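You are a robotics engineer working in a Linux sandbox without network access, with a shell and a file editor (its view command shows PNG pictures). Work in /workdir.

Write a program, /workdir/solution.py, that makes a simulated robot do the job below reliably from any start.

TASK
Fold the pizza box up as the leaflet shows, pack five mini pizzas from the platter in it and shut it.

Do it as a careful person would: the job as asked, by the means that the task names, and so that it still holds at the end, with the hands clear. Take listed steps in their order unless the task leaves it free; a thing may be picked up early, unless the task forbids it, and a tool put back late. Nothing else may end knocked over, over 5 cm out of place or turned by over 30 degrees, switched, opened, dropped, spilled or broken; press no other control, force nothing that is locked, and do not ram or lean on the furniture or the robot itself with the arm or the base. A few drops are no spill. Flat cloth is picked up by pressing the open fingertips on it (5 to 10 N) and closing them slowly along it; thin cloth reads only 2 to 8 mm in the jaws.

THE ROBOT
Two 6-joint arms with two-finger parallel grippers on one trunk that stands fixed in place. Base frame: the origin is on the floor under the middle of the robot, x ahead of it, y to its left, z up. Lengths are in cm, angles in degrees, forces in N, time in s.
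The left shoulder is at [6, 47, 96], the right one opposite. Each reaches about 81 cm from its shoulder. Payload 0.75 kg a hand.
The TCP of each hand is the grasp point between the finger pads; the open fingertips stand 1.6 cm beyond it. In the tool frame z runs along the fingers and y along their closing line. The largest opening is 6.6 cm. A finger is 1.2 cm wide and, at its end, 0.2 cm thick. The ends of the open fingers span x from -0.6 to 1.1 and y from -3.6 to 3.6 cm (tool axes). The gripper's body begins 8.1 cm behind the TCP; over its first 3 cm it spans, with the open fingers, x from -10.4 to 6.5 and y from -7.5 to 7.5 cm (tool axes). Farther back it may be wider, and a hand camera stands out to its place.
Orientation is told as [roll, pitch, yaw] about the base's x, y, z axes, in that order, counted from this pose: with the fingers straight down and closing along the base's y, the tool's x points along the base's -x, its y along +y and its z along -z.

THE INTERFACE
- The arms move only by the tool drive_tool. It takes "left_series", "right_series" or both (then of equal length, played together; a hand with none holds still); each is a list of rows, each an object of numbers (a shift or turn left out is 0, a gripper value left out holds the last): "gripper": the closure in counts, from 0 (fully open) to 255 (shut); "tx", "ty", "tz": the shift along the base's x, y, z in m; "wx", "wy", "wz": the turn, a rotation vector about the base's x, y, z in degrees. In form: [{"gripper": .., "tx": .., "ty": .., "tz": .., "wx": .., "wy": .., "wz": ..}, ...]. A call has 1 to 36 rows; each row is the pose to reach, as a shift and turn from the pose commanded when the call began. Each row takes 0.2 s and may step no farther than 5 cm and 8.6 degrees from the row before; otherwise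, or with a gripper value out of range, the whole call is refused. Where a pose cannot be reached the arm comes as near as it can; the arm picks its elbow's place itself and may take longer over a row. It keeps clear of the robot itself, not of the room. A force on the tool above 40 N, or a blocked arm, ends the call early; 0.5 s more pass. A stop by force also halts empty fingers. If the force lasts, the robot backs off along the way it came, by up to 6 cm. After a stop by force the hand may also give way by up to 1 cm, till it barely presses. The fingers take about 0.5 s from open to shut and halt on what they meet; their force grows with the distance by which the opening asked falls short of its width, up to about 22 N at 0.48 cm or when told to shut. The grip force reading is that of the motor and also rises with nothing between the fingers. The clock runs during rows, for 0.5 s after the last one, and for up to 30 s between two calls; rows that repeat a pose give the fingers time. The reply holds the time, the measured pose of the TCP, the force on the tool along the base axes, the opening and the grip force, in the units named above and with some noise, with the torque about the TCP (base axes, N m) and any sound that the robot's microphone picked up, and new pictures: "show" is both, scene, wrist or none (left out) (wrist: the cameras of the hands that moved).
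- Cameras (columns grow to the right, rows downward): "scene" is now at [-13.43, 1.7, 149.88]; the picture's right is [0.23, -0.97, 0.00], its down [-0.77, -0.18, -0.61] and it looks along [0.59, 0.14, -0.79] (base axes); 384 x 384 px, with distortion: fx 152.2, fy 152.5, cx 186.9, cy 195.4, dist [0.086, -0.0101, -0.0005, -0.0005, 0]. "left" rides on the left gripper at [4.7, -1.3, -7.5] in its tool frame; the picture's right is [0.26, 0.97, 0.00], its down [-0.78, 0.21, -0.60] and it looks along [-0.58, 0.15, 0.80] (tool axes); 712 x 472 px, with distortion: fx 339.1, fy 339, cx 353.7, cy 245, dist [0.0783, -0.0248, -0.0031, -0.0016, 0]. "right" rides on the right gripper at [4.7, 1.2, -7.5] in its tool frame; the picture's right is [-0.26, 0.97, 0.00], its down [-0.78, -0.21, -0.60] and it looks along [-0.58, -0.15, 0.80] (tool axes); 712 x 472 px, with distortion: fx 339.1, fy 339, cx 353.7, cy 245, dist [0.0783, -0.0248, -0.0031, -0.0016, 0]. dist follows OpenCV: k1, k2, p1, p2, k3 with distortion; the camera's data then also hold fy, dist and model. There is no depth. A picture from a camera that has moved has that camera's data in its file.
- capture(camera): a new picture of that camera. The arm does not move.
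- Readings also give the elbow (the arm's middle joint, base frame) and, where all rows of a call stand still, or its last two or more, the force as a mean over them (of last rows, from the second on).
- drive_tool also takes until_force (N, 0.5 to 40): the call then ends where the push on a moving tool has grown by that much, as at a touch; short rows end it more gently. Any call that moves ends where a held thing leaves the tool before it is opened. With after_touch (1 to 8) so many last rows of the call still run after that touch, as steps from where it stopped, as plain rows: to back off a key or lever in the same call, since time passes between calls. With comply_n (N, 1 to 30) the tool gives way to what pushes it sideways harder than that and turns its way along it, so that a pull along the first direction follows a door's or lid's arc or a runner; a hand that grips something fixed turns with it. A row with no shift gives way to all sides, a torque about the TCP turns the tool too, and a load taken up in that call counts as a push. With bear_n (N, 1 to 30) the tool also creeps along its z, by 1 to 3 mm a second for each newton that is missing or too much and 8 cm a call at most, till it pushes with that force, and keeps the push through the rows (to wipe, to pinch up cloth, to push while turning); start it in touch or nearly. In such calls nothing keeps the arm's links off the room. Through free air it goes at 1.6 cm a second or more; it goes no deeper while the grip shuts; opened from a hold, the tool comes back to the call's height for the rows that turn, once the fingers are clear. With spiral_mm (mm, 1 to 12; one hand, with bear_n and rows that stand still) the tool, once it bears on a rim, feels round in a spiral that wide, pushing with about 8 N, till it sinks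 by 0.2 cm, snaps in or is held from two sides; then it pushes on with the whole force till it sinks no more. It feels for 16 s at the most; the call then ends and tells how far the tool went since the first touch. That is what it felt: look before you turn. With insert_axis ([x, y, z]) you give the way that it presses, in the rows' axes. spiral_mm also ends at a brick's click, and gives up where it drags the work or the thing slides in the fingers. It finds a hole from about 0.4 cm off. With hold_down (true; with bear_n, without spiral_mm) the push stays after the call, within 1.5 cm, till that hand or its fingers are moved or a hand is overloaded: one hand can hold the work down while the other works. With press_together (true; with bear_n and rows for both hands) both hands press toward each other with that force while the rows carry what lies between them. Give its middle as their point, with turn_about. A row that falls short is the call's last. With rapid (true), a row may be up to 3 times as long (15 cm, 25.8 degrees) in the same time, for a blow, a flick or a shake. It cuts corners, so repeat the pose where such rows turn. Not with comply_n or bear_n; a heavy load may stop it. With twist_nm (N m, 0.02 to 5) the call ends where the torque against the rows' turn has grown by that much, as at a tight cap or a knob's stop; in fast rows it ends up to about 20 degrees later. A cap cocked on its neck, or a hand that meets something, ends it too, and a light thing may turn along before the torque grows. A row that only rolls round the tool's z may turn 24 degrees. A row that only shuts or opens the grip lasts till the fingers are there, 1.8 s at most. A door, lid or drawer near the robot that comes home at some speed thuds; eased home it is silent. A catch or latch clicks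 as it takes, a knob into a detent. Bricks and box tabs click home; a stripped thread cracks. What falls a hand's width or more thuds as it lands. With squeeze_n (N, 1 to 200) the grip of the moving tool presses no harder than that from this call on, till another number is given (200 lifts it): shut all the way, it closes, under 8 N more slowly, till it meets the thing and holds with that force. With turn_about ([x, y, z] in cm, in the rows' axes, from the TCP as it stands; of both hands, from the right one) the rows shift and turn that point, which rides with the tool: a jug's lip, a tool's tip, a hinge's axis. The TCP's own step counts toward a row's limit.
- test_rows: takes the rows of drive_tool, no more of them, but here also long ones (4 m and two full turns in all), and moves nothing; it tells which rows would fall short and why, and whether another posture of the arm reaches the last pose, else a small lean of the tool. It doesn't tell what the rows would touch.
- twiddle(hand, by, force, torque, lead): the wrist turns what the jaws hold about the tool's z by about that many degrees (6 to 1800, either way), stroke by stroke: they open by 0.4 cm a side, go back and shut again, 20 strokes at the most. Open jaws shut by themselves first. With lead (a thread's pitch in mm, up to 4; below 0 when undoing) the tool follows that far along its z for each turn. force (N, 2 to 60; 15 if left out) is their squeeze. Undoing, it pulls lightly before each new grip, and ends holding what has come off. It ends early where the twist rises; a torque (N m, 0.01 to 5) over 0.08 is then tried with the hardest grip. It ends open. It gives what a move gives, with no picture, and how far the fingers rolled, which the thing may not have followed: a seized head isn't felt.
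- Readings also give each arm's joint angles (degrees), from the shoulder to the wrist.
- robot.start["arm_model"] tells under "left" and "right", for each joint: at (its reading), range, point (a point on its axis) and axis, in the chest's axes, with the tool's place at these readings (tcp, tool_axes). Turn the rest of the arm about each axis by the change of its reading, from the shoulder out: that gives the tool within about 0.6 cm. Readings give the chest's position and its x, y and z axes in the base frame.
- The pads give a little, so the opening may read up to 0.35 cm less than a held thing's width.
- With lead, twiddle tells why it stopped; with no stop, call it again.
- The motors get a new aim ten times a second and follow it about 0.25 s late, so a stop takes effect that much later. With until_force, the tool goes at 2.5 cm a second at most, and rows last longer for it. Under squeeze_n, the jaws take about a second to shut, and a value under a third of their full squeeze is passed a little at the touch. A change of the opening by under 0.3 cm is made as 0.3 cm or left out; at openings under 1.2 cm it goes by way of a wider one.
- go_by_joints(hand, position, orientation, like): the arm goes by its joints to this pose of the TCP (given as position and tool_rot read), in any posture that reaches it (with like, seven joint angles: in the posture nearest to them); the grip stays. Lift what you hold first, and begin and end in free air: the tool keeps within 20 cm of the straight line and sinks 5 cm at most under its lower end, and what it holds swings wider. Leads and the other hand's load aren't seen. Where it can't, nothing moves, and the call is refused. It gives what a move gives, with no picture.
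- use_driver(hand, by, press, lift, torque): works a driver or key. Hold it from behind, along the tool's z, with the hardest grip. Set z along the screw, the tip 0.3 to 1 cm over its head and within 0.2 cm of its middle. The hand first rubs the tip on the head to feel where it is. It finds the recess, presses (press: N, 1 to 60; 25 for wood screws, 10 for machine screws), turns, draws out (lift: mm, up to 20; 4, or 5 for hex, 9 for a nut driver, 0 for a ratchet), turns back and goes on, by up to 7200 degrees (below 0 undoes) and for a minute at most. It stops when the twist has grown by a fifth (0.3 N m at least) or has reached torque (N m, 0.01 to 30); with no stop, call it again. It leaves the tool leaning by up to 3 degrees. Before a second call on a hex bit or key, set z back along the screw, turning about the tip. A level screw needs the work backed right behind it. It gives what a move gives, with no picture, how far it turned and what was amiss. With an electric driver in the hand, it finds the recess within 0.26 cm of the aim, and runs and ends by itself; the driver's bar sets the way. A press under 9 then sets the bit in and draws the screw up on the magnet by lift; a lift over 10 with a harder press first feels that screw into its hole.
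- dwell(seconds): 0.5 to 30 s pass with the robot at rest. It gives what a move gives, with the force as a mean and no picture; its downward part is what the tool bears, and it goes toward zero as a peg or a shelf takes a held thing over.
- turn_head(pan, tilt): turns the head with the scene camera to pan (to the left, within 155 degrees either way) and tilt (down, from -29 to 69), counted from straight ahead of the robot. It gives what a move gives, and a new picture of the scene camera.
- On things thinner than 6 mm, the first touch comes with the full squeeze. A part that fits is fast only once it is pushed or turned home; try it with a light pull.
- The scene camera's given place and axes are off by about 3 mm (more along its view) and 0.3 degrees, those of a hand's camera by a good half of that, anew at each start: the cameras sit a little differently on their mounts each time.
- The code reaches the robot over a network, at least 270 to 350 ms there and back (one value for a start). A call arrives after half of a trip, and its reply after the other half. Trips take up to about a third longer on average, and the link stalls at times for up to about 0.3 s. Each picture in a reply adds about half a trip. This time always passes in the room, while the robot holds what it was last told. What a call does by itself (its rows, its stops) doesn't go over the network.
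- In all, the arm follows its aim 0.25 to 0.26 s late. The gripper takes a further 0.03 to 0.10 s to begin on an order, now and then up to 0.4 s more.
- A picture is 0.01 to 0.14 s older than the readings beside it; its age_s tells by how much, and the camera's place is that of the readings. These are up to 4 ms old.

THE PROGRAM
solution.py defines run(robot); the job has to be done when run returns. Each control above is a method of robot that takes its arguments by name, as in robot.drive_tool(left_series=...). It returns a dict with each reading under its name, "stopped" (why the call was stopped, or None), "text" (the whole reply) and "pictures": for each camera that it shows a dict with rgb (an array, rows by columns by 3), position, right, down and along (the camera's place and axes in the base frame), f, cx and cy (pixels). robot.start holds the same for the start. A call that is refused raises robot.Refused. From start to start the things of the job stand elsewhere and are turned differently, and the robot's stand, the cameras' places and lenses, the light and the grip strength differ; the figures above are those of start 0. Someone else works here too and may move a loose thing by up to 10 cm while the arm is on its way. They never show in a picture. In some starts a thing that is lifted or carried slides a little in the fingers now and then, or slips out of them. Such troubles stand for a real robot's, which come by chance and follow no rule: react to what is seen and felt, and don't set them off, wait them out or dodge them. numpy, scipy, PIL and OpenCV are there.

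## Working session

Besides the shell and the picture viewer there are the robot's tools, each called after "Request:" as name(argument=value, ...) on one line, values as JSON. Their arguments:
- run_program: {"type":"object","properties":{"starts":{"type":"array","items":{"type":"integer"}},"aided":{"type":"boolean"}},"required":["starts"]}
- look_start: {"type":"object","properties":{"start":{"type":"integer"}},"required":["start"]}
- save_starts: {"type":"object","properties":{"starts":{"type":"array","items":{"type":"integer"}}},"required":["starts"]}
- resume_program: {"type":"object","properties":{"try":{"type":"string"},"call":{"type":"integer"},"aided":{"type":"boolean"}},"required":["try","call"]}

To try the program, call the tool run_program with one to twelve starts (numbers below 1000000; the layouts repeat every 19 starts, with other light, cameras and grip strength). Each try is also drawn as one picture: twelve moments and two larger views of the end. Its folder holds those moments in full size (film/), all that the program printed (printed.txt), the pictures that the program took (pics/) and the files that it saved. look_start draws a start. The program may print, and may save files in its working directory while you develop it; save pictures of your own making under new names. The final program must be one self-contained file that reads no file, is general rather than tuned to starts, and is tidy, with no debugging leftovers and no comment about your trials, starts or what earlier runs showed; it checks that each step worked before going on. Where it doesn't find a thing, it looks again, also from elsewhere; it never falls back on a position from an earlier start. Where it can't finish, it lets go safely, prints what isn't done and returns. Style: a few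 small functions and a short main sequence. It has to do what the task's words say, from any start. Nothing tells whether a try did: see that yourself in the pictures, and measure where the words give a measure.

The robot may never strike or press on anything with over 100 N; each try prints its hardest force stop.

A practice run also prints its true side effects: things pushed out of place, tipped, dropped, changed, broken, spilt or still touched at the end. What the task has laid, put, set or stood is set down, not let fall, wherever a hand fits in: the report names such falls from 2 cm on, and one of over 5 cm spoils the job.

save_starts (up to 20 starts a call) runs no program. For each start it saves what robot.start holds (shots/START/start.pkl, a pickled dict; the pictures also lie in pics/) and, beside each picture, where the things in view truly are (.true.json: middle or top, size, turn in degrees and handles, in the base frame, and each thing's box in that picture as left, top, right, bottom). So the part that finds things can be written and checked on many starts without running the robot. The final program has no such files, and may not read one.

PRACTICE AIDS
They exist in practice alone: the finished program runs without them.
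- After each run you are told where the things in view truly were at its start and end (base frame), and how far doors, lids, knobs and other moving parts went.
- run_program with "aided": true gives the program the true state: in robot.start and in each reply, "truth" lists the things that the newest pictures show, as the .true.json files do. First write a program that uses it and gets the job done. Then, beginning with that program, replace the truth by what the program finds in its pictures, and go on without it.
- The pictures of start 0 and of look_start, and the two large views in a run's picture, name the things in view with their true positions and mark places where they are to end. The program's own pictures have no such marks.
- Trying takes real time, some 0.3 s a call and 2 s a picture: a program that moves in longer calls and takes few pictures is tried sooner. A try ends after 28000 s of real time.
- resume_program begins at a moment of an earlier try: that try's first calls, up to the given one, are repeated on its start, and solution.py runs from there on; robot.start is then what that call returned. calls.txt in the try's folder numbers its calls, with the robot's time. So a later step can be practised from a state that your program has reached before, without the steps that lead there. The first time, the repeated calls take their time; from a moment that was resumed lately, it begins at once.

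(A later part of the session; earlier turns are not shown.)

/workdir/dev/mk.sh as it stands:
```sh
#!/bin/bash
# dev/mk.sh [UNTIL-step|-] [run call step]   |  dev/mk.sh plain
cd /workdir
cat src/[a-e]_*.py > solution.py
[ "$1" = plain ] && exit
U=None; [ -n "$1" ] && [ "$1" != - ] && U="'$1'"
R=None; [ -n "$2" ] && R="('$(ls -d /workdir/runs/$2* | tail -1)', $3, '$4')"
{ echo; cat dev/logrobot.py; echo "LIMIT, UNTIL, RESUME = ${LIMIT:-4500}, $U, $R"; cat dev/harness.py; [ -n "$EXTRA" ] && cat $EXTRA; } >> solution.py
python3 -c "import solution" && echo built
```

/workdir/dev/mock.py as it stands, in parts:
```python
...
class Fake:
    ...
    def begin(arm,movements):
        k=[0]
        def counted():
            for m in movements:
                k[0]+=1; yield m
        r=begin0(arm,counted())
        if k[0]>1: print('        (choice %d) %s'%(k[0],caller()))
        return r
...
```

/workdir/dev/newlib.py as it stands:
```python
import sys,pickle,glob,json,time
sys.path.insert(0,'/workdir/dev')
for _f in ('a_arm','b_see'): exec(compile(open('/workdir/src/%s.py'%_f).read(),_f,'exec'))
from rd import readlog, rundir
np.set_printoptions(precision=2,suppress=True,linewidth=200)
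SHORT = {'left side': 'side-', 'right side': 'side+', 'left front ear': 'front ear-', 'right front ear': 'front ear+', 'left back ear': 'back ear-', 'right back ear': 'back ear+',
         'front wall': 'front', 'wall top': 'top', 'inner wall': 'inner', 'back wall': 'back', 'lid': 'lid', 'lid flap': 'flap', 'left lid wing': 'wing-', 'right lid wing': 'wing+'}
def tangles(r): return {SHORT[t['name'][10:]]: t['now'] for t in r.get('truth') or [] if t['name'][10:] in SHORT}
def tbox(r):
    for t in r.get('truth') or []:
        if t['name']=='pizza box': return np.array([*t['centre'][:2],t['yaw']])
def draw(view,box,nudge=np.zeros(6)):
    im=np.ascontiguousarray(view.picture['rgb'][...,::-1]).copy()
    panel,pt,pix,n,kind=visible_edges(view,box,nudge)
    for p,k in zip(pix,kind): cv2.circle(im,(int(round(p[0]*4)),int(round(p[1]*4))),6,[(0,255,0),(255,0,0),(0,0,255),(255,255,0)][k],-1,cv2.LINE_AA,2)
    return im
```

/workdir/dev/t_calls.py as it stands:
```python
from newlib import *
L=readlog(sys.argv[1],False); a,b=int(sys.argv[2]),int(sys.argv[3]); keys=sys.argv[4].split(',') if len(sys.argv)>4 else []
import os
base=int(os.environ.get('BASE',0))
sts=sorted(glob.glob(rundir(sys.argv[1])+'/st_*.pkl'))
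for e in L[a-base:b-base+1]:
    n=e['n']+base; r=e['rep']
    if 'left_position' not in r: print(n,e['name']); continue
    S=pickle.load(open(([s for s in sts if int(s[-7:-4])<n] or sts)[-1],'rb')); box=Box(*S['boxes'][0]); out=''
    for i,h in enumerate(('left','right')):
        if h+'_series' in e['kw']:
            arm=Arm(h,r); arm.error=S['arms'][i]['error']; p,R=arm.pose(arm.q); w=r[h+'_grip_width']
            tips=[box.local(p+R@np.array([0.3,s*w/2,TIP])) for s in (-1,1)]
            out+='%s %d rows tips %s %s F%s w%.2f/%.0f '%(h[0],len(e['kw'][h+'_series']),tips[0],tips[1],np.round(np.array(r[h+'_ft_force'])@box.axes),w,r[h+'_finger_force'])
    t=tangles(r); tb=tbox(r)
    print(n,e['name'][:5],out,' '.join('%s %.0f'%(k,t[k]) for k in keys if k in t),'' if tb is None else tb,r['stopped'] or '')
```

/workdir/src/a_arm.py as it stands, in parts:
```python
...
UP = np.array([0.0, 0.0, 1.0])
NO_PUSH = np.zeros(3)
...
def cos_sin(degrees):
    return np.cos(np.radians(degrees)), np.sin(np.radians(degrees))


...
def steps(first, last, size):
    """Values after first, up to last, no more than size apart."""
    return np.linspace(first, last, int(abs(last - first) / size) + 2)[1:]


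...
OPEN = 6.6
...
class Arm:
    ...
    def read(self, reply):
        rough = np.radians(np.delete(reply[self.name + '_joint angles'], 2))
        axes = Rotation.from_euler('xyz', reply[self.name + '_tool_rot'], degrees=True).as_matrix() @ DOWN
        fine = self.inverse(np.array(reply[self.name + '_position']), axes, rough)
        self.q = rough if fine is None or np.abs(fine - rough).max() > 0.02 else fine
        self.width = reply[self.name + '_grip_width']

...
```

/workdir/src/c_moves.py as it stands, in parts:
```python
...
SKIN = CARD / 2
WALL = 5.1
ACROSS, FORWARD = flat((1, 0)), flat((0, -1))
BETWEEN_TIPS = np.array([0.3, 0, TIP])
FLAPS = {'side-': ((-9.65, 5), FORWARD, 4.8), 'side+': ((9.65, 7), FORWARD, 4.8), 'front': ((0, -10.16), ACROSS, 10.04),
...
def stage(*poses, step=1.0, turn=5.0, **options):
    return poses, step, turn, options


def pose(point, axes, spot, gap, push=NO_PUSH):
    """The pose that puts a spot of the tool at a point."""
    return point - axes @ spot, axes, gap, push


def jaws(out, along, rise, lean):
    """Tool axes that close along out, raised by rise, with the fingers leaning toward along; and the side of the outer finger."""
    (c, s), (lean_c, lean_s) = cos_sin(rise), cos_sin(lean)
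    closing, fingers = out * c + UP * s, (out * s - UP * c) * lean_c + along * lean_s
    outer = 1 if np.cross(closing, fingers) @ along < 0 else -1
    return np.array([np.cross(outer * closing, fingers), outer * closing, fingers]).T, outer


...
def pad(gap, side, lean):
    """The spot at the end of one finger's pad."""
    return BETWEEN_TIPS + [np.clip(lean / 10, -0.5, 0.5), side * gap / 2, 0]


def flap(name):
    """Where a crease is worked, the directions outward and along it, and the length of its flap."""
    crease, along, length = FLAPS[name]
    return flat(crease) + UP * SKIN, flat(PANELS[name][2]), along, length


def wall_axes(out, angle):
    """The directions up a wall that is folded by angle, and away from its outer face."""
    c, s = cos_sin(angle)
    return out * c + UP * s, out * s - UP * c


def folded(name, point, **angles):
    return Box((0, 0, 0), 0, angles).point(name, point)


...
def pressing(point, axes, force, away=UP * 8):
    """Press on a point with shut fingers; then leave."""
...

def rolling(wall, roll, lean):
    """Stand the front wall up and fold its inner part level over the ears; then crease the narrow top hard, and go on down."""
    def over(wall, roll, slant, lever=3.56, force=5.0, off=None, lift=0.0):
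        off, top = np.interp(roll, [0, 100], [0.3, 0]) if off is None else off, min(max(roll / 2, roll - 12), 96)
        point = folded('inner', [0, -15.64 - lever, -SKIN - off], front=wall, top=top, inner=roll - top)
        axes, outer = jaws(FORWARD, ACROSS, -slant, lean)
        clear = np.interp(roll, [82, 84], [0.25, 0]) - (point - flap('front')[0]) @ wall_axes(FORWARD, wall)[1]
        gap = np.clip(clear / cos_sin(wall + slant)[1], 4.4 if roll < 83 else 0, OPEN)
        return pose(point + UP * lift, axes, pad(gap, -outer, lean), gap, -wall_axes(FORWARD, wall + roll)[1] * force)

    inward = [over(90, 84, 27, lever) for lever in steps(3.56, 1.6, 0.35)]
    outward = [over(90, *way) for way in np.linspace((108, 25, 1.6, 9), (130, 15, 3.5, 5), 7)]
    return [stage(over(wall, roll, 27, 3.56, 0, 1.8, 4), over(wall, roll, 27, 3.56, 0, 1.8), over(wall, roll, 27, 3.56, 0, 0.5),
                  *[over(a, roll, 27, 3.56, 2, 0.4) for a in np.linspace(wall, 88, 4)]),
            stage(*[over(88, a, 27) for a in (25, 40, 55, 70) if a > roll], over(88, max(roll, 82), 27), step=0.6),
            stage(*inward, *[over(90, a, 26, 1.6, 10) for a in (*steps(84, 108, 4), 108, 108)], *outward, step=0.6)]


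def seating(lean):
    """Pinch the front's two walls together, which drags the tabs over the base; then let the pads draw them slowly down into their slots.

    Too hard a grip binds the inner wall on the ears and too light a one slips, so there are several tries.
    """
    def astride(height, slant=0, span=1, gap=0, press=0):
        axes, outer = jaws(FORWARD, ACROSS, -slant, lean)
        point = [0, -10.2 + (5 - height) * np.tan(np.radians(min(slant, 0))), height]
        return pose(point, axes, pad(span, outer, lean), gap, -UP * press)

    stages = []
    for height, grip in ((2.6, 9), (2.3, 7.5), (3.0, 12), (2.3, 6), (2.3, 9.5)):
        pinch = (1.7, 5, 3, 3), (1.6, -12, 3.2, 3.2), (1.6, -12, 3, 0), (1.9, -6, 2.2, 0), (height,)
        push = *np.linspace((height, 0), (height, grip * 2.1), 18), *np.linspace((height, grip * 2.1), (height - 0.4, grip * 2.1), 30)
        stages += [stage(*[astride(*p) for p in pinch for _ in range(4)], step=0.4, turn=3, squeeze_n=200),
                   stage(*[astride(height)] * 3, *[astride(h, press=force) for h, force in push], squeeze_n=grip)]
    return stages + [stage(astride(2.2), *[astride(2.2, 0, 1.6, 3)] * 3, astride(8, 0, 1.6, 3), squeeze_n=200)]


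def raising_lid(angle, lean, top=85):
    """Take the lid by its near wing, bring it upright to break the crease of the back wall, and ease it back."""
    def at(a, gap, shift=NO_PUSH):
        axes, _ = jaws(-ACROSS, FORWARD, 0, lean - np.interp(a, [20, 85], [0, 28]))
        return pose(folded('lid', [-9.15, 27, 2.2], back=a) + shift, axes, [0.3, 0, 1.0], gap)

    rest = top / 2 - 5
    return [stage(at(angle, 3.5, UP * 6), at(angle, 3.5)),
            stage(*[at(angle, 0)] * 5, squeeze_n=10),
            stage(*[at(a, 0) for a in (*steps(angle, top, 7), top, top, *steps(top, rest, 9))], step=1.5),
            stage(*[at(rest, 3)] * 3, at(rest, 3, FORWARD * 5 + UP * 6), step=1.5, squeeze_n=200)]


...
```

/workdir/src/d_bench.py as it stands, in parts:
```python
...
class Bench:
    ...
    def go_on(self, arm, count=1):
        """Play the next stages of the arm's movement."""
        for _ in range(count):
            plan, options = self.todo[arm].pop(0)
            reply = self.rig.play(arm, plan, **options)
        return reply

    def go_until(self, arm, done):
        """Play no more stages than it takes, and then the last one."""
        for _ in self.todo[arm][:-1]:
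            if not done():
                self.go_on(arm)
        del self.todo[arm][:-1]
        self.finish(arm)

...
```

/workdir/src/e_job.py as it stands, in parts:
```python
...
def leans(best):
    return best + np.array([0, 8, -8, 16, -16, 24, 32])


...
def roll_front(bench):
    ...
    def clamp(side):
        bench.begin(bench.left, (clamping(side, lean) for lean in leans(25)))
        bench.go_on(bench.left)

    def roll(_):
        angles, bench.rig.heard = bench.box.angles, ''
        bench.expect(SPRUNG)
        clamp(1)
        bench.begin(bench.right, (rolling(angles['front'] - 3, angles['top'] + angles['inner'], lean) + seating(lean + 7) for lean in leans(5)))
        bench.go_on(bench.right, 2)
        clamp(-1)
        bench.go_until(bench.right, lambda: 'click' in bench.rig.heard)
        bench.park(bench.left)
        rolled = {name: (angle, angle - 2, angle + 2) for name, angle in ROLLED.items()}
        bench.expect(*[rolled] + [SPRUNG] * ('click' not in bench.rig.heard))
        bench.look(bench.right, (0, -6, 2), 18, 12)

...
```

```bash
cd /workdir/dev; python3 t_calls.py 051_start12 127 145 "front,top,inner,side+,side-,front ear+,front ear-" | cut -c1-260;  python3 t_calls.py 051_start2 186 211 "front,top,inner" | cut -c1-260
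```

```text
127 drive r 1 rows tips [  0.92 -15.98  20.56] [ -3.91 -11.56  20.54] F[-4. -4. -0.] w6.55/0  front 38 inner 2 side+ 73 side- 70 front ear+ 73 front ear- 72 [41.1  5.6  1. ] 
128 drive l 8 rows tips [0.29 4.64 8.48] [0.29 4.64 8.48] F[ 0.  0. -5.] w0.00/18  top 6 inner 2 side+ 73 side- 70 front ear+ 73 front ear- 72 [41.1  5.5  1. ] 
129 drive l 7 rows tips [7.96 4.08 8.03] [12.91  4.09  7.88] F[-8.  5.  1.] w4.95/0  front 38 top 6 inner 2 side+ 73 front ear+ 73 front ear- 72 [41.1  5.5  1. ] 
130 drive l 20 rows tips [9.48 4.15 1.3 ] [9.68 4.15 1.31] F[ 9. -5. -0.] w0.20/23  front 34 top 6 inner 2 side+ 91 front ear+ 87 front ear- 72 [40.9  5.5  1. ] 
131 drive r 12 rows tips [  0.65 -22.42   6.66] [  0.64 -18.53   8.66] F[ 0. -0.  3.] w4.37/0  front 34 top 6 inner 2 side+ 91 front ear+ 88 front ear- 72 [40.8  5.5  1. ] 
132 drive r 17 rows tips [  0.36 -14.62   7.26] [  0.34 -10.76   9.22] F[-6. -7.  0.] w4.33/0  front 80 top 9 inner 4 side+ 92 front ear+ 89 front ear- 86 [40.8  5.7  0. ] 
133 drive r 11 rows tips [  0.31 -10.16   4.15] [ 0.29 -5.86  6.38] F[-6. -5.  6.] w4.84/1  front 91 top 59 inner 15 side+ 92 side- 77 front ear+ 90 front ear- 113 [40.8  5.9  0. ] 
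134 drive l 9 rows tips [7.99 3.9  8.5 ] [12.94  3.92  8.35] F[ 2. -1. -4.] w4.95/0  front 90 top 60 inner 14 side+ 88 side- 77 front ear+ 90 front ear- 114 [40.9  5.9  0. ] 
135 drive l 8 rows tips [-13.02   3.77   8.02] [-8.07  3.78  8.19] F[ 4. -5. -2.] w4.95/0  front 90 top 60 inner 14 side+ 88 side- 78 front ear+ 90 front ear- 114 [40.9  5.9  0. ] 
136 drive l 20 rows tips [-9.81  3.98  1.17] [-9.61  3.98  1.16] F[-4.  3.  4.] w0.20/23  front 90 top 62 inner 13 side+ 88 side- 92 front ear+ 90 front ear- 90 [40.8  5.9  0. ] 
137 drive r 22 rows tips [  1.05 -10.14   2.78] [ 1.07 -6.69  3.76] F[-7. -5. 14.] w3.59/1  front 87 top 92 inner 29 side+ 92 side- 92 front ear+ 94 front ear- 90 [40.8  5.9  0. ] 
138 drive r 32 rows tips [  0.24 -10.08   2.3 ] [ 0.25 -9.22  2.3 ] F[ 8. 11. -8.] w0.86/23  front 90 top 68 inner 112 side+ 89 side- 92 front ear+ 90 front ear- 90 [40.6  5.6 -1. ] 
139 drive r 36 rows tips [  0.16 -10.2    2.1 ] [ 0.17 -9.3   2.1 ] F[-0.  1. 15.] w0.90/11  front 90 top 80 inner 100 side+ 89 side- 92 front ear+ 90 front ear- 90 [40.6  5.5 -1. ] 
140 drive r 15 rows tips [  0.17 -10.21   1.87] [ 0.19 -9.31  1.87] F[ 3.  5. 14.] w0.90/8  front 90 top 80 inner 100 side+ 89 side- 92 front ear+ 90 front ear- 90 [40.6  5.5 -1. ] 
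141 drive r 12 rows tips [  0.57 -10.96   8.17] [ 0.55 -8.    8.18] F[ 0.  1. -4.] w2.96/0  front 90 top 80 inner 99 side+ 89 side- 92 front ear+ 90 front ear- 90 [40.6  5.5 -1. ] 
142 drive l 9 rows tips [-12.89   4.08   8.18] [-7.9   4.07  8.36] F[-1. -0. -3.] w4.99/0  front 90 top 80 inner 99 side+ 89 side- 92 front ear+ 90 front ear- 90 [40.7  5.6 -1. ] 
143 drive l 19 rows tips [-10.53  22.87  26.28] [-10.32  29.45  26.29] F[ 0. -1. -3.] w6.59/0  front 90 top 80 inner 99 side+ 89 side- 92 front ear+ 90 front ear- 90 [40.7  5.6 -1. ] 
144 drive r 9 rows tips [ -0.98 -12.42  17.53] [-6.09 -8.32 17.54] F[ 6.  9. -0.] w6.55/0  front 90 top 80 inner 99 side+ 89 side- 92 front ear+ 90 front ear- 90 [40.7  5.6 -1. ] 
145 drive r 1 rows tips [ -0.99 -12.43  17.56] [-6.11 -8.35 17.56] F[ 6.  8. -1.] w6.55/0  front 90 top 80 inner 99 side+ 89 side- 92 front ear+ 90 front ear- 90 [40.7  5.6 -1. ] 
186 drive r 10 rows tips [  0.66 -22.38   6.8 ] [  0.64 -18.47   8.79] F[ 5.  3. -1.] w4.39/0  front 34 top 7 inner 1 [40.2  6.3  2. ] 
187 drive r 17 rows tips [  0.41 -14.68   7.21] [  0.41 -10.79   9.17] F[-6. -6.  1.] w4.36/0  front 82 top 10 inner 3 [40.1  6.4  2. ] 
188 drive r 11 rows tips [  0.32 -10.31   4.03] [ 0.3  -6.01  6.25] F[-5. -6.  8.] w4.85/1  front 91 top 62 inner 13 [40.1  6.5  1. ] 
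189 drive l 9 rows tips [7.99 4.04 8.52] [12.94  4.06  8.37] F[ 1. -0. -5.] w4.95/0  front 91 top 64 inner 13 [40.   6.5  1. ] 
190 drive l 8 rows tips [-12.98   4.     7.94] [-8.03  3.99  8.1 ] F[ 5. -5. -3.] w4.95/0  front 91 top 65 inner 12 [40.1  6.5  1. ] 
191 drive l 20 rows tips [-9.83  4.08  1.29] [-9.63  4.08  1.28] F[-5.  6.  7.] w0.20/21  front 90 top 67 inner 10 [40.   6.6  1. ] 
192 drive r 22 rows tips [  1.07 -10.54   2.25] [ 1.12 -6.92  3.24] F[-5. -4.  7.] w3.76/2  front 86 top 85 inner 47 [40.1  6.7  2. ] 
193 drive r 32 rows tips [  0.3  -10.05   2.41] [ 0.31 -9.23  2.41] F[ 8. 12. -8.] w0.82/21  front 90 top 70 inner 110 [40.1  6.5  1. ] 
194 drive r 36 rows tips [  0.16 -10.22   1.94] [ 0.16 -9.33  1.94] F[ 2.  3. 12.] w0.89/9  front 90 top 70 inner 110 [40.   6.4  1. ] 
195 drive r 15 rows tips [  0.15 -10.22   1.7 ] [ 0.15 -9.33  1.7 ] F[ 2.  3. 12.] w0.89/9  front 90 top 71 inner 110 [40.   6.4  1. ] 
196 drive r 29 rows tips [  0.29 -10.27   1.9 ] [ 0.29 -9.45  1.9 ] F[ 8. 10. -8.] w0.82/21  front 90 top 67 inner 113 [40.   6.3  1. ] 
197 drive r 36 rows tips [  0.1  -10.5    1.46] [ 0.11 -9.61  1.45] F[-3. -4. 12.] w0.89/8  front 90 top 70 inner 110 [39.8  6.1  0. ] 
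198 drive r 15 rows tips [  0.12 -10.5    1.35] [ 0.13 -9.61  1.34] F[-2. -2. 12.] w0.89/9  front 90 top 70 inner 110 [39.8  6.1  0. ] 
199 drive r 31 rows tips [  0.21 -10.18   2.33] [ 0.21 -9.36  2.33] F[  8.  12. -10.] w0.82/21  front 90 top 69 inner 111 [40.1  6.4  1. ] 
200 drive r 36 rows tips [ -0.19 -10.55   1.68] [-0.18 -9.66  1.67] F[-1. -1. 14.] w0.89/13  front 90 top 73 inner 107 [39.8  6.1  0. ] 
201 drive r 15 rows tips [ -0.18 -10.54   1.63] [-0.17 -9.65  1.62] F[-1. -2. 16.] w0.89/14  front 90 top 78 inner 103 [39.8  6.1  0. ] 
202 drive r 30 rows tips [  0.36 -10.33   1.92] [ 0.37 -9.47  1.92] F[ 9. 12. -8.] w0.86/21  front 90 top 76 inner 105 [40.   6.2  1. ] 
203 drive r 36 rows tips [  0.14 -10.55   1.52] [ 0.15 -9.66  1.51] F[-1. -1. 10.] w0.89/8  front 90 top 77 inner 104 [39.8  6.1  0. ] 
204 drive r 15 rows tips [  0.15 -10.58   1.34] [ 0.16 -9.66  1.33] F[-0. -0.  9.] w0.92/6  front 90 top 78 inner 102 [39.8  6.1  0. ] 
205 drive r 29 rows tips [  0.37 -10.3    1.88] [ 0.38 -9.44  1.88] F[ 9. 13. -9.] w0.86/21  front 90 top 76 inner 104 [39.9  6.3  1. ] 
206 drive r 36 rows tips [  0.11 -10.52   1.34] [ 0.12 -9.63  1.33] F[ 1.  0. 12.] w0.89/10  front 90 top 78 inner 102 [39.8  6.1  0. ] 
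207 drive r 15 rows tips [  0.14 -10.52   1.15] [ 0.15 -9.63  1.14] F[ 2.  2. 13.] w0.89/10  front 90 top 80 inner 100 [39.8  6.1  0. ] 
208 drive r 12 rows tips [  0.51 -10.96   8.17] [ 0.5  -7.99  8.18] F[-1. -0. -4.] w2.97/0  front 90 top 80 inner 99 [39.9  6.2  0. ] 
209 drive l 9 rows tips [-13.02   3.88   8.23] [-8.01  3.86  8.38] F[-1.  0. -5.] w5.02/0  front 90 top 80 inner 99 [39.9  6.2  0. ] 
210 drive l 19 rows tips [-10.21  22.84  26.36] [-10.    29.44  26.37] F[-0. -1. -4.] w6.60/0  front 90 top 80 inner 99 [39.9  6.2  0. ] 
211 drive r 9 rows tips [ -0.97 -12.54  17.6 ] [-6.13 -8.48 17.59] F[ 6.  9. -1.] w6.57/0  front 90 top 80 inner 99 [39.9  6.2  0. ] 
```

```bash
cd /workdir/dev; python3 t_calls.py 051_start2 77 116 "side-,side+" | cut -c1-160 | grep -v " 1 rows"; python3 t_calls.py 051_start2 213 236 "wing+" | cut -c1-160; echo;  python3 t_calls.py 051_start12 146 156 "wing+" | cut -c1-160
```

```text
77 drive r 9 rows tips [-11.91 -40.68  26.29] [-11.78 -34.11  26.31] F[5. 3. 1.] w6.57/0   [40.4  6.2  1. ] 
78 drive l 16 rows tips [-15.02   5.03   6.9 ] [-8.43  5.04  7.23] F[-3.  5.  2.] w6.60/0  side- 0 side+ 0 [40.4  6.2  1. ] 
79 drive l 12 rows tips [-14.72   5.05  -0.09] [-8.68  5.05  0.19] F[-6.  7. 10.] w6.04/0  side- 0 side+ 0 [40.4  6.2  1. ] 
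80 drive l 6 rows tips [-14.39   5.05  -0.07] [-8.66  5.02  0.21] F[-7. -1. 27.] w5.74/10  side- 0 side+ 0 [40.4  6.1  1. ] 
81 drive l 32 rows tips [-13.06   5.12   2.59] [-8.66  5.09  0.26] F[-6.  1. 21.] w4.98/0  side- 0 side+ 0 [40.4  6.2  1. ] 
82 drive l 12 rows tips [-14.28   4.92   9.57] [-8.51  4.87  6.44] F[ 0. -0. -4.] w6.57/0  side- 0 side+ 0 [40.4  6.2  1. ] 
83 drive l 11 rows tips [-16.64   9.64  14.72] [-11.18  13.29  14.69] F[ 5. -5. -2.] w6.57/0  side- 0 [40.4  6.2  1. ] 
85 drive l 7 rows tips [-14.96   5.04   6.93] [-8.4   5.05  7.29] F[-3.  6.  1.] w6.57/0  side- 0 side+ 0 [40.4  6.2  1. ] 
86 drive l 12 rows tips [-14.76   5.07  -0.11] [-8.75  5.05  0.17] F[-7.  7. 10.] w6.01/0  side- 0 side+ 0 [40.3  6.1  1. ] 
87 drive l 6 rows tips [-14.45   5.08  -0.07] [-8.72  5.05  0.21] F[-6. -1. 26.] w5.74/13  side- -0 side+ 0 [40.3  6.1  1. ] 
88 drive l 32 rows tips [-13.1    5.1    2.56] [-8.79  5.07  0.27] F[-7.  0. 21.] w4.88/0  side- 0 side+ 0 [40.3  6.1  1. ] 
89 drive l 12 rows tips [-14.25   4.93   9.61] [-8.49  4.91  6.45] F[ 0. -0. -3.] w6.57/0  side- 0 side+ 0 [40.3  6.1  1. ] 
90 drive l 11 rows tips [-16.72   9.62  14.77] [-11.27  13.3   14.75] F[ 4. -5. -1.] w6.57/0  side- 0 [40.3  6.1  1. ] 
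92 drive l 7 rows tips [-15.     5.06   6.84] [-8.44  5.08  7.15] F[-2.  6.  1.] w6.57/0  side- 0 side+ 0 [40.3  6.1  1. ] 
93 drive l 12 rows tips [-14.8    5.07  -0.1 ] [-8.8   5.03  0.18] F[-6.  8. 11.] w6.01/0  side- 0 side+ 0 [40.3  6.1  1. ] 
94 drive l 6 rows tips [-14.39   5.08  -0.05] [-8.76  5.05  0.21] F[-6.  1. 27.] w5.64/8  side- -0 side+ 0 [40.4  6.1  1. ] 
95 drive l 32 rows tips [-13.08   5.11   2.53] [-8.79  5.06  0.27] F[-6. -0. 21.] w4.85/0  side- 0 side+ 0 [40.4  6.1  1. ] 
96 drive l 12 rows tips [-14.16   4.89   9.6 ] [-8.39  4.87  6.45] F[-0.  0. -4.] w6.57/0  side- 0 side+ 0 [40.4  6.1  1. ] 
97 drive l 11 rows tips [-16.67   9.64  14.8 ] [-11.22  13.31  14.8 ] F[ 3. -5. -2.] w6.57/0  side- 0 [40.4  6.1  1. ] 
99 drive l 7 rows tips [-14.88   4.94   6.87] [-8.32  4.95  7.2 ] F[-3.  5.  1.] w6.57/0  side- 0 side+ 0 [40.4  6.1  1. ] 
100 drive l 12 rows tips [-14.58   5.1   -0.11] [-8.58  5.09  0.17] F[-5.  6.  9.] w6.01/0  side- 0 side+ 0 [40.3  6.1  1. ] 
101 drive l 6 rows tips [-14.47   5.09  -0.08] [-8.54  5.08  0.2 ] F[-6. -0. 26.] w5.94/10  side- 0 side+ 0 [40.3  6.1  1. ] 
102 drive l 32 rows tips [-12.79   5.18   2.51] [-8.56  5.13  0.27] F[-5.  0. 20.] w4.79/0  side- 1 side+ 0 [40.3  6.1  1. ] 
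103 drive l 12 rows tips [-14.15   4.92   9.57] [-8.39  4.9   6.42] F[ 0. -1. -4.] w6.57/0  side- 1 side+ 0 [40.3  6.1  1. ] 
104 drive l 11 rows tips [-16.73   9.57  14.73] [-11.28  13.23  14.73] F[ 4. -5. -0.] w6.57/0  side- 1 [40.3  6.1  1. ] 
106 drive l 7 rows tips [-14.86   5.02   7.03] [-8.29  5.03  7.35] F[-3.  6. -0.] w6.57/0  side- 1 side+ 0 [40.3  6.1  1. ] 
107 drive l 12 rows tips [-14.73   5.11  -0.1 ] [-8.73  5.09  0.18] F[-6.  6. 10.] w6.01/0  side- 1 side+ 0 [40.3  6.1  1. ] 
108 drive l 6 rows tips [-14.42   5.14  -0.07] [-8.69  5.11  0.21] F[-7.  1. 26.] w5.74/13  side- 1 side+ 0 [40.3  6.1  1. ] 
109 drive l 32 rows tips [-13.55   5.16   2.79] [-8.87  5.14  0.28] F[-9.  3. 23.] w5.31/8  side- 37 side+ 0 [40.3  6.1  0. ] 
110 drive l 12 rows tips [-14.22   4.86   9.78] [-8.42  4.83  6.63] F[ 4. -4. -3.] w6.60/0  side- 14 side+ 0 [40.4  6.1  1. ] 
111 drive l 11 rows tips [-16.86   9.58  14.64] [-11.4   13.27  14.65] F[ 3. -6. -1.] w6.60/0  side- 14 [40.4  6.1  1. ] 
113 drive l 13 rows tips [8.36 7.14 7.3 ] [14.95  7.17  6.96] F[-12.   9.  -0.] w6.60/0  side+ 0 [40.4  6.1  1. ] 
114 drive l 12 rows tips [8.32 7.29 0.21] [14.42  7.33 -0.08] F[12. -9. -2.] w6.11/0  side+ 0 [40.3  6.1  1. ] 
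115 drive l 6 rows tips [8.56 7.35 0.22] [14.43  7.39 -0.06] F[-3.  7. 23.] w5.87/8  side+ 0 [40.4  6.1  1. ] 
116 drive l 32 rows tips [8.62 7.38 0.3 ] [13.48  7.41  2.91] F[ 5. -0. 29.] w5.51/9  side- 14 side+ 38 [40.3  6.1  1. ] 
213 drive r 12 rows tips [-10.53 -41.09  26.38] [-10.54 -34.52  26.39] F[5. 4. 1.] w6.57/0  wing+ 0 [39.9  6.2  0. ] 
214 drive l 16 rows tips [ 6.98 26.03  7.24] [13.57 26.03  6.92] F[-7.  2.  1.] w6.60/0  wing+ 0 [39.9  6.2  0. ] 
215 drive l 12 rows tips [ 7.06 26.06  0.26] [13.16 26.08 -0.02] F[10. -3. -1.] w6.11/1  wing+ 0 [39.9  6.2  0. ] 
216 drive l 6 rows tips [ 7.06 26.1   0.28] [13.12 26.12  0.  ] F[-0.  2. 22.] w6.07/10  wing+ -0 [39.9  6.2  0. ] 
217 drive l 32 rows tips [ 7.12 26.12  0.33] [11.38 26.13  2.04] F[-1. -1. 32.] w4.59/0  wing+ 0 [39.9  6.2  0. ] 
218 drive l 12 rows tips [ 7.16 26.12  6.39] [13.19 26.15  8.98] F[-1.  0. -5.] w6.57/0  wing+ 0 [39.9  6.2  0. ] 
219 drive l 13 rows tips [ 0.71 25.43 14.79] [ 2.87 31.64 14.8 ] F[ 6. -2. -2.] w6.57/0  wing+ 0 [39.9  6.2  0. ] 
220 drive l 1 rows tips [ 0.63 25.47 14.75] [ 2.78 31.68 14.74] F[ 4. -1. -3.] w6.57/0  wing+ 0 [39.9  6.2  0. ] 
221 drive l 4 rows tips [-0.6  22.52 20.43] [-0.72 29.09 20.43] F[ 0. -0. -4.] w6.57/0  wing+ 0 [39.9  6.2  0. ] 
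222 drive l 1 rows tips [-0.56 22.54 20.47] [-0.69 29.11 20.48] F[ 1.  0. -4.] w6.57/0  wing+ 0 [39.9  6.2  0. ] 
223 drive l 16 rows tips [ 6.87 25.98  7.25] [13.43 25.99  6.93] F[-7.  2.  2.] w6.57/0  wing+ 0 [39.9  6.2  0. ] 
224 drive l 12 rows tips [ 6.97 26.06  0.28] [13.07 26.09 -0.01] F[ 7. -3. -2.] w6.11/0  wing+ 0 [39.8  6.2  0. ] 
225 drive l 6 rows tips [ 7.06 26.1   0.28] [13.03 26.13  0.01] F[ 3.  2. 24.] w5.97/12  wing+ 0 [39.9  6.2  0. ] 
226 drive l 32 rows tips [ 7.14 26.13  0.33] [11.53 26.14  2.13] F[ 1. -0. 31.] w4.75/0  wing+ 0 [39.9  6.2  0. ] 
227 drive l 12 rows tips [ 7.09 26.13  6.41] [13.16 26.18  9.  ] F[ 0.  0. -4.] w6.60/0  wing+ 0 [39.8  6.2  0. ] 
228 drive l 13 rows tips [ 0.83 25.51 14.77] [ 3.03 31.73 14.8 ] F[ 6. -3. -2.] w6.60/0  wing+ 0 [39.8  6.2  0. ] 
229 drive l 1 rows tips [ 0.78 25.52 14.75] [ 2.96 31.75 14.77] F[ 5. -3. -2.] w6.60/0  wing+ 0 [39.8  6.2  0. ] 
230 drive l 13 rows tips [ 6.94 25.97  7.22] [13.53 25.97  6.92] F[-7.  3.  1.] w6.60/0  wing+ 0 [39.8  6.2  0. ] 
231 drive l 12 rows tips [ 7.09 26.09  0.28] [13.15 26.13  0.01] F[ 9. -3. -2.] w6.07/0  wing+ 0 [39.8  6.2  1. ] 
232 drive l 6 rows tips [ 7.07 26.11  0.3 ] [13.   26.14  0.03] F[ 1.  2. 23.] w5.94/7  wing+ 0 [39.8  6.2  1. ] 
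233 drive l 32 rows tips [ 7.12 26.13  0.34] [11.61 26.13  2.17] F[ 1. -1. 31.] w4.85/0  wing+ 0 [39.8  6.2  1. ] 
234 drive l 12 rows tips [ 7.17 26.08  6.39] [13.24 26.08  8.98] F[-1. -0. -4.] w6.60/0  wing+ 0 [39.8  6.2  1. ] 
235 drive l 13 rows tips [ 0.71 25.56 14.75] [ 2.92 31.78 14.77] F[ 7. -2. -1.] w6.60/0  wing+ 0 [39.8  6.2  1. ] 
236 drive l 1 rows tips [ 0.65 25.6  14.73] [ 2.84 31.82 14.75] F[ 5. -4. -2.] w6.60/0  wing+ 0 [39.8  6.2  1. ] 

146 drive r 12 rows tips [-10.98 -41.42  26.12] [-11.03 -34.87  26.12] F[5. 4. 2.] w6.55/0  wing+ 0 [40.7  5.6 -1. ] 
147 drive l 15 rows tips [ 6.95 25.92  7.3 ] [13.54 25.94  6.97] F[-7.  2.  2.] w6.59/0  wing+ 0 [40.7  5.6 -1. ] 
148 drive l 12 rows tips [ 7.11 26.01  0.28] [13.18 26.    0.01] F[ 9. -2. -0.] w6.08/0  wing+ 0 [40.7  5.6 -1. ] 
149 drive l 6 rows tips [ 7.05 26.02  0.24] [13.12 26.01 -0.03] F[ 7. -1. 22.] w6.08/8  wing+ 0 [40.7  5.6 -1. ] 
150 drive l 32 rows tips [ 7.02 26.04  0.27] [12.22 26.03  2.41] F[ 5. -1. 29.] w5.62/9  wing+ 38 [40.7  5.6 -1. ] 
151 drive l 12 rows tips [ 7.1  26.19  6.32] [13.17 26.21  8.89] F[ 0. -1. -5.] w6.59/0  wing+ 14 [40.6  5.6  0. ] 
152 drive l 13 rows tips [ 0.86 25.23 14.78] [ 2.93 31.49 14.78] F[ 6. -3. -4.] w6.59/0  wing+ 14 [40.6  5.6  0. ] 
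153 drive l 1 rows tips [ 0.77 25.27 14.76] [ 2.82 31.53 14.74] F[ 5. -2. -1.] w6.59/0  wing+ 14 [40.6  5.6  0. ] 
154 drive l 14 rows tips [ 6.87 26.44  7.52] [13.46 26.45  7.23] F[-6.  4.  0.] w6.59/0  wing+ 14 [40.6  5.6  0. ] 
155 drive l 12 rows tips [ 6.99 26.42  0.42] [13.06 26.47  0.18] F[ 9. -3. -1.] w6.08/2  wing+ 14 [40.6  5.6  0. ] 
156 drive l 6 rows tips [ 6.98 26.44  0.35] [13.01 26.49  0.11] F[ 6.  1. 20.] w6.04/8  wing+ 13 [40.6  5.6  0. ] 
```

```bash
cd /workdir; sed -n 1,110p src/b_see.py
```

```text
# ---------------------------------------------------------------- the box

CARD = 0.3
TABLE = 74.0


def mirrored(points):
    return points + [(-u, v) for u, v in points[::-1]]


def make_panels():
    """name: (parent, a point of the crease, direction from the crease outward, outline), all in the flat blank."""
    panels = {
        'base': (None, (0, 0), (0, 0), mirrored([(9.65, -10.16), (9.65, 10.16)])),
        'front': ('base', (0, -10.16), (0, -1), mirrored([(9.75, -14.96), (9.75, -10.16)])),
        'top': ('front', (0, -14.96), (0, -1), mirrored([(9.3, -15.64), (9.3, -14.96)])),
        'inner': ('top', (0, -15.64), (0, -1), mirrored([(9.2, -20.2), (9.3, -15.64)])),
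        'back': ('base', (0, 10.16), (0, 1), mirrored([(9.65, 10.16), (9.65, 14.96)])),
        'lid': ('back', (0, 14.96), (0, 1), mirrored([(9.2, 14.96), (9.2, 34.3)])),
        'flap': ('lid', (0, 34.3), (0, 1), mirrored([(8.75, 34.3), (7.6, 38.4)]))}
    for s, k in ((-1, '-'), (1, '+')):
        for name, parent, crease, out, outline in (
                ('side', 'base', (9.65, 0), (1, 0), [(9.65, -9.83), (14.45, -9.83), (14.45, 9.83), (9.65, 9.83)]),
                ('front ear', 'side' + k, (0, -9.83), (0, -1), [(9.95, -15.75), (13.1, -15.75), (14.3, -13.95), (14.3, -9.83), (9.95, -9.83)]),
                ('back ear', 'side' + k, (0, 9.83), (0, 1), [(9.95, 9.83), (14.3, 9.83), (14.3, 13.5), (13.2, 15.35), (9.95, 15.35)]),
                ('wing', 'lid', (9.2, 26), (1, 0), [(9.2, 15.5), (10.4, 15.85), (11.5, 16.8), (12.4, 18.2), (13.15, 20.1), (13.15, 32.3), (9.2, 33.7)])):
            panels[name + k] = (parent, (s * crease[0], crease[1]), (s * out[0], out[1]), [(s * u, v) for u, v in outline[::s]])
    return panels


PANELS = make_panels()
NAMES = list(PANELS)
OUTLINES = [np.array(panel[3], float) for panel in PANELS.values()]
EDGES = [np.roll(outline, -1, 0) - outline for outline in OUTLINES]
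OUTWARD = [np.c_[e[:, 1], -e[:, 0]] / np.linalg.norm(e, axis=1, keepdims=True) for e in EDGES]


def make_samples():
    """Points on the panels' outlines and on the two slots: panel, u, v, outward u, outward v, is a slot."""
    samples = [(0, s * u, -9.55, 0, 1, 1) for s in (-1, 1) for u in np.linspace(3.8, 6.8, 8)]
    for i in range(len(NAMES)):
        for corner, edge, out in zip(OUTLINES[i], EDGES[i], OUTWARD[i]):
            count = max(1, round(np.linalg.norm(edge) / 0.6))
            samples += [(i, *(corner + edge * (k + 0.5) / count), *out, 0) for k in range(count)]
    return np.array(samples)


SAMPLES = make_samples()


def flat(v):
    return np.array([v[0], v[1], 0.0])


def family(names):
    """Indices of these panels and of all that hang on them."""
    names = set(names)
    for name, panel in PANELS.items():
        if panel[0] in names:
            names.add(name)
    return [NAMES.index(name) for name in names]


class Box:
    """Where the box is and how far each crease is folded."""

    def __init__(self, place, yaw, angles=None):
        self.place, self.yaw = np.array(place, float), wrapped(yaw)
        self.angles = dict(dict.fromkeys(NAMES[1:], 0.0), **(angles or {}))
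        self.axes = rz(np.radians(yaw))

    def but(self, shift=(0, 0), turn=0.0, angles=None):
        return Box(self.place + flat(shift), self.yaw + turn, {**self.angles, **(angles or {})})

    def world(self, p):
        return self.place + np.asarray(p, float) @ self.axes.T

    def local(self, p):
        return (p - self.place) @ self.axes

    def hand(self, pose):
        """A hand's pose (TCP, axes, gap, push) taken from the box's axes to the base frame."""
        p, axes, gap, push = pose
        return self.world(p), self.axes @ axes, gap, self.axes @ push

    def frames(self):
        """For each panel, the turn and shift that take points of the flat blank to the base frame."""
        turns, shifts = [self.axes], [self.place + UP * CARD / 2]
        for name, (parent, crease, out, _) in list(PANELS.items())[1:]:
            (c, s), e, h, i = cos_sin(self.angles[name]), flat(out), flat(crease), NAMES.index(parent)
            fold = np.eye(3) + (c - 1) * (np.outer(e, e) + np.outer(UP, UP)) + s * (np.outer(UP, e) - np.outer(e, UP))
            turns.append(turns[i] @ fold)
            shifts.append(shifts[i] + turns[i] @ (h - fold @ h))
        return np.array(turns), np.array(shifts)

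    def point(self, name, p):
        """A point of a panel, given as in the flat blank, in the box's own axes."""
        return self.local(carry(self.frames(), [NAMES.index(name)], [p])[0])


def carry(frames, panels, points):
    return np.einsum('nij,nj->ni', frames[0][panels], points) + frames[1][panels]


def first_hit(frames, eye, points):
    """The nearest panel on each ray from eye through a point (or -1), and the share of the way to the point."""
    nearest, which = np.full(len(points), np.inf), np.full(len(points), -1)
    for i, (turn, shift) in enumerate(zip(*frames)):
        start, ray = (eye - shift) @ turn, (points - eye) @ turn
        share = -start[2] / np.where(np.abs(ray[:, 2]) < 1e-9, 1e-9, ray[:, 2])
```

```bash
cd /workdir; cat dev/body.py | head -40; wc -l dev/mock.py; grep -n "def \|BALL" dev/mock.py | head -30; cat dev/harness.py | head -70
```

```text
from kin import *
def hand_balls(h, gap):
    """The hand as balls (x, y, z, radius) in its tool frame."""
    s = SIGN[h]
    B = [(0.3, k * (gap / 2 + y), z, r) for k in (-1, 1) for y, z, r in ((0.15, 1.1, 0.55), (0.4, 0, 0.8), (0.7, -1.6, 1.15), (0.9, -3.6, 1.7), (0.7, -6.0, 2.3))]
    B += [(0, y, -9.5, 2.4) for y in (-5.8, -3, 0, 3, 5.8)] + [(0, 0, z, 3.3) for z in (-12.5, -16, -20)]
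    B += [(-8.0, 0, -11.3, 3.0), (-4.5, 0, -12.3, 1.6), (5.2, 1.2 * s, -8.3, 1.5), (3, 1.0 * s, -9.5, 1.3)]
    return np.array(B)
def arm_balls(h, q, gap):
    p, R, _, pt = chain(h, q); B = hand_balls(h, gap)
    fore = pt[3] + (pt[2] - pt[3]) * np.linspace(0.1, 1, 8)[:, None]
    return np.vstack([np.c_[p + B[:, :3] @ R.T, B[:, 3]], np.c_[fore, np.full(8, 3.0)]])
def apart(A, B):
    return (np.linalg.norm(A[:, None, :3] - B[None, :, :3], axis=2) - A[:, None, 3] - B[None, :, 3]).min()
139 dev/mock.py
6:def hand_balls(s, gap):
11:def arm_balls(arm, q, gap):
15:def apart(A, B):
17:def box_clear(box, B):
28:    def __init__(s,start):
32:    def reply(s,show=None):
39:    def drive_tool(s,show=None,**kw):
56:    def go_by_joints(s,hand,position,orientation,like):
62:    def turn_head(s,**kw): return s.reply(True)
63:def main(n,verbose=True,jitter=(0,0,0)):
73:    def report(what,flight):
85:    def caller():
88:    def fly(arm,q,gap):
90:    def play(arm,plan,**o):
97:    def begin(arm,movements):
99:        def counted():
107:        def __init__(s,*a): pass
110:    def look(arm,target,distance=18,tilt=20):
118:    def calibrate(bench,arms):
121:    def pizzas_in_box(bench):
123:    def next_pizza(bench):
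125:    def close_sight(bench,source,movements):
129:    def pack_one(bench,target): main.pack0(bench,target); packed.append(target)


# ================================================================ DEV HARNESS
import pickle, traceback, sys
np.set_printoptions(precision=2, suppress=True, linewidth=200)
SHORT = {'left side': 'side-', 'right side': 'side+', 'left front ear': 'front ear-', 'right front ear': 'front ear+', 'left back ear': 'back ear-', 'right back ear': 'back ear+',
         'front wall': 'front', 'wall top': 'top', 'inner wall': 'inner', 'back wall': 'back', 'lid': 'lid', 'lid flap': 'flap', 'left lid wing': 'wing-', 'right lid wing': 'wing+'}
def _ab(n): return n.replace('front ear', 'fe').replace('back ear', 'be')
_plain_run = run
_out = []
def print(*a, **k):
    import builtins
    if not _out: _out.append(open('dev.txt', 'w'))
    builtins.print(*a, file=_out[0], flush=True)
    if str(a[0]).startswith(('END', 'Stopped', 'Traceback')): builtins.print(*a)
def run(robot):
    log = Log(robot, LIMIT); base = RESUME[1] if RESUME else 0; last = {}
    put0 = log.put
    def put(name, kw, rep):
        last['rep'] = rep; put0(name, kw, rep)
        if rep.get('stopped') or 'heard' in rep.get('text', '') or 'out of reach' in rep.get('text', ''):
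            print('  #%d %s' % (base + log.n - 1, rep.get('stopped') or ''), *[l[:120] for l in rep['text'].split('\n') if 'heard' in l or 'out of reach' in l])
    log.put = put
    def truth():
        T = last['rep'].get('truth') or []
        b = [np.array([*t['centre'][:2], t['yaw']]) for t in T if t['name'] == 'pizza box']
        return (b[0] if b else None), {SHORT[t['name'][10:]]: t['now'] for t in T if t['name'][10:] in SHORT}
    def state(bench):
        return dict(arms=[dict(vars(a)) for a in bench.rig.arms], heard=bench.rig.heard, todo=[bench.todo[a] for a in bench.rig.arms],
                    boxes=[b and (b.place, b.yaw, b.angles) for b in (bench.box, bench.home)], guesses=bench.guesses, step=last.get('step'),
                    more={k: v for k, v in vars(bench).items() if k not in ('robot', 'rig', 'left', 'right', 'box', 'home', 'guesses', 'todo')})
    def save(bench): pickle.dump(state(bench), open('st_%03d.pkl' % (base + log.n - 1), 'wb'))
    def show(bench, what):
        b, a = truth(); box = bench.box
        err = '' if b is None else 'err %.2f %.2f %.1f' % (*(box.place[:2] - b[:2]), wrapped(box.yaw - b[2]))
        pairs = ['%s %.0f/%s' % (_ab(n), v, '%.0f' % a[n] if n in a else '?') for n, v in box.angles.items()
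                 if n in last.get('unsure', ()) or abs(v - a.get(n, v)) > 4]
        print('#%d %.0fs %s (%.1f %.1f %.0f) %s %s | %s' % (base + log.n - 1, last.get('clock', 0), what, *box.place[:2], box.yaw, err, last.get('fit', ''), ' '.join(pairs)), flush=True)
        last['fit'] = ''
    def caller(): return [f.name for f in traceback.extract_stack()[:-2] if f.name not in ('<lambda>', 'insist')][-1]
    look0, search0, track0, insist0, calib0, fit0 = Bench.look, Bench.search, track, Bench.insist, calibrate, fit_arms
    def look(self, *a, **k):
        last['unsure'] = [n for g in self.guesses for n in g]
        log.note = dict(look=state(self), args=(a[0].name, a[1:]))
        try: return look0(self, *a, **k)
        finally: last['clock'] = last['rep'].get('clock', 0); show(self, caller()); save(self)
    def search(self, *a, **k):
        try: return search0(self, *a, **k)
        finally: show(self, 'search')
    def tracked(*a, **k):
        f = track0(*a, **k); last['fit'] = last.get('fit', '') + '[%d %.2f]' % (f.count, f.agreement); return f
    def calib(bench, arms):
        try: calib0(bench, arms)
        finally:
            show(bench, 'calibrated z %.2f' % bench.box.place[2]); save(bench)
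            for a in arms: print('   ', a.name, np.degrees(a.error[:6]), a.error[6:9], np.degrees(a.error[9:]), a.softness[:, 1:3].ravel())
    def fitted(arms, sights, touches, box):
        before = [round(float((p + R @ lowest(R, 0))[2] - last['bench'].box.place[2] - CARD), 2) for p, R in (a.pose(q) for a, q in touches)]
        r = fit0(arms, sights, touches, box); print('    misfit', ' '.join('%s%.1f' % (s[0].name[0], m) for s, m in zip(sights + touches, r[1])), before); return r
    Bench.look, Bench.search = look, search; globals().update(track=tracked, calibrate=calib, fit_arms=fitted)
    init0 = Bench.__init__
    def init(self, robot):
        init0(self, robot); last['bench'] = self
        if RESUME:
            s = pickle.load(open(RESUME[0] + '/st_%03d.pkl' % RESUME[1], 'rb'))
            for a, d, t in zip(self.rig.arms, s['arms'], s['todo']): vars(a).update(d); self.todo[a] = t
            self.box, self.home = [b and Box(*b) for b in s['boxes']]; self.guesses, self.rig.heard = s['guesses'], s['heard']; vars(self).update(s['more'])
    Bench.__init__ = init
    names = [s.__name__ for s in STEPS]
    first = names.index(RESUME[2]) if RESUME else 0
```

```bash
cd /workdir; python3 - <<'E'
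import re
p='src/c_moves.py'; s=open(p).read()
a=s.index('def rolling('); b=s.index('def raising_lid(')
new='''def rolling(wall, roll, lean):
    """Stand the front wall up and fold its inner part level over the ears; then crease the narrow top hard, and go on down."""
    def over(wall, roll, slant, lever=3.56, force=5.0, off=None, shift=NO_PUSH):
        off, top = np.interp(roll, [0, 100], [0.3, 0]) if off is None else off, min(max(roll / 2, roll - 12), 96)
        point = folded('inner', [ROLL_AT, -15.64 - lever, -SKIN - off], front=wall, top=top, inner=roll - top)
        axes, outer = jaws(FORWARD, ACROSS, -slant, lean)
        clear = np.interp(roll, [82, 84], [0.25, 0]) - (point - flap('front')[0]) @ wall_axes(FORWARD, wall)[1]
        gap = np.clip(clear / cos_sin(wall + slant)[1], 4.4 if roll < 83 else 0, OPEN)
        return pose(point + shift, axes, pad(gap, -outer, lean), gap, -wall_axes(FORWARD, wall + roll)[1] * force)

    behind = FORWARD * 3.5 if roll < 45 else UP * 1.5
    inward = [over(90, 84, 27, lever) for lever in steps(3.56, 1.6, 0.35)]
    outward = [over(90, *way) for way in np.linspace((108, 25, 1.6, 9), (130, 15, 3.5, 5), 7)]
    return [stage(*[over(wall, roll, 27, 2.8, 0, 0.5, shift) for shift in (behind + UP * 5, behind, NO_PUSH)],
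                  *[over(a, roll, 27, 3.56, 2, 0.4) for a in np.linspace(wall, 88, 4)[1:]]),
            stage(*[over(88, a, 27) for a in (25, 40, 55, 70) if a > roll], over(88, max(roll, 82), 27), step=0.6),
            stage(*inward, *[over(90, a, 26, 1.6, 10) for a in (*steps(84, 108, 4), 108, 108)], *outward, step=0.6)]


def seating(lean):
    """Pinch the front's two walls together, which drags the tabs over the base; then ease the grip and draw the walls down.

    Too hard a grip binds the inner wall on the ears and too light a one leaves the tabs beside their slots, so there are several tries.
    """
    def astride(height, slant=0, span=1, gap=0, press=0):
        axes, outer = jaws(FORWARD, ACROSS, -slant, lean)
        point = [ROLL_AT, -10.2 + (5 - height) * np.tan(np.radians(min(slant, 0))), height]
        return pose(point, axes, pad(span, outer, lean), gap, -UP * press)

    stages = []
    for height, grip in ((2.6, 12), (2.3, 9), (3.0, 15), (2.3, 7)):
        pinch = (1.7, 5, 3, 3), (1.6, -12, 3.2, 3.2), (1.6, -12, 3, 0), (1.9, -6, 2.2, 0), (height,)
        push = np.linspace((height, 0), (height, 18), 12), np.linspace((height, 18), (height - 0.4, 18), 20)
        stages += [stage(*[astride(*p) for p in pinch for _ in range(4)], step=0.4, turn=3, squeeze_n=200),
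                   stage(*[astride(height)] * 3, squeeze_n=grip),
                   stage(*[astride(h, press=force) for h, force in np.vstack(push)])]
    return stages + [stage(astride(2.2), *[astride(2.2, 0, 1.6, 3)] * 3, astride(8, 0, 1.6, 3), squeeze_n=200)]


'''
s=s[:a]+new+s[b:]
s=s.replace("WALL = 5.1\n","WALL = 5.1\nROLL_AT = 4.5\n")
open(p,'w').write(s)
p='src/e_job.py'; s=open(p).read()
s=s.replace("seating(lean + 7) for lean in leans(5)))","seating(lean + 7) for lean in leans(13)))")
s=s.replace("""        clamp(-1)
        bench.go_until(""","""        clamp(-1)
        bench.go_on(bench.right, 3)
        bench.begin(bench.left, (pressing(np.array([-7, -9.7, 5.3]), jaws(ACROSS, FORWARD, 40, lean)[0], 25) for lean in (0, 5, 10)))
        bench.go_on(bench.left)
        bench.go_until(""")
open(p,'w').write(s)
E
dev/mk.sh plain; cd dev; python3 mock.py 12 6 13 2>&1 | cut -c1-170
```

```text
start 12
  left  fly roll_front/roll          rows  13 hands   0.4 box   3.7 side-/0        low  8.6 deck  7.0 q5   32..  61 q3> 73 HANDS 
  left  roll_front/roll              rows  12 hands   0.7 box   4.8 inner/8        low  7.8 deck  3.5 q5   56..  61 q3> 73 HANDS 
  left  fly roll/park                rows  18 hands  -1.6 box   7.7 front ear-/0   low 12.9 deck 10.7 q5   64..  81 q3> 74 HANDS 
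        (choice 2) one_more/pack_one
        (choice 2) one_more/pack_one
  right fly shut/once                rows  13 hands   8.3 box  -0.3 lid/0          low 11.8 deck 17.1 q5   31..  35 q3>100 BOX 
12 done calls 299 clock 872 pics 47 
start 6
        (choice 4) lay_out/take_shots
        (choice 2) lay_out/take_shots
        (choice 2) lay_out/take_shots
        (choice 3) lay_out/take_shots
  left  fly roll_front/roll          rows  13 hands   0.4 box   3.7 side-/0        low  8.6 deck  7.2 q5   32..  62 q3> 71 HANDS 
  left  roll_front/roll              rows  12 hands   0.6 box   4.8 inner/8        low  7.8 deck  3.8 q5   57..  62 q3> 71 HANDS 
  left  fly roll/park                rows  18 hands  -1.8 box   7.7 front ear-/0   low 12.9 deck 10.9 q5   64..  81 q3> 73 HANDS 
        (choice 2) one_more/pack_one
        (choice 2) one_more/pack_one
  right fly shut/once                rows  13 hands   8.3 box  -0.3 lid/0          low 11.8 deck 17.3 q5   32..  36 q3> 99 BOX 
6 done calls 310 clock 902 pics 49 
start 13
        (choice 3) lay_out/take_shots
        (choice 2) lay_out/take_shots
        (choice 3) nudge_home/swing
  left  fly roll_front/roll          rows  13 hands   0.2 box   3.8 side-/0        low  8.7 deck  7.6 q5   32..  64 q3> 68 HANDS 
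  left  roll_front/roll              rows  12 hands   0.5 box   4.8 inner/8        low  7.8 deck  4.4 q5   59..  64 q3> 68 HANDS 
  left  roll/park                    rows   9 hands   1.4 box   4.8 inner/8        low  7.8 deck  4.4 q5   59..  66 q3> 67 HANDS 
  left  fly roll/park                rows  18 hands  -2.3 box   7.7 front ear-/0   low 12.9 deck 11.3 q5   67..  81 q3> 69 HANDS 
        (choice 2) one_more/pack_one
        (choice 2) one_more/pack_one
  right fly shut/once                rows  13 hands   8.3 box  -0.3 lid/0          low 11.8 deck 17.8 q5   33..  39 q3> 98 BOX 
13 done calls 305 clock 894 pics 48 
```

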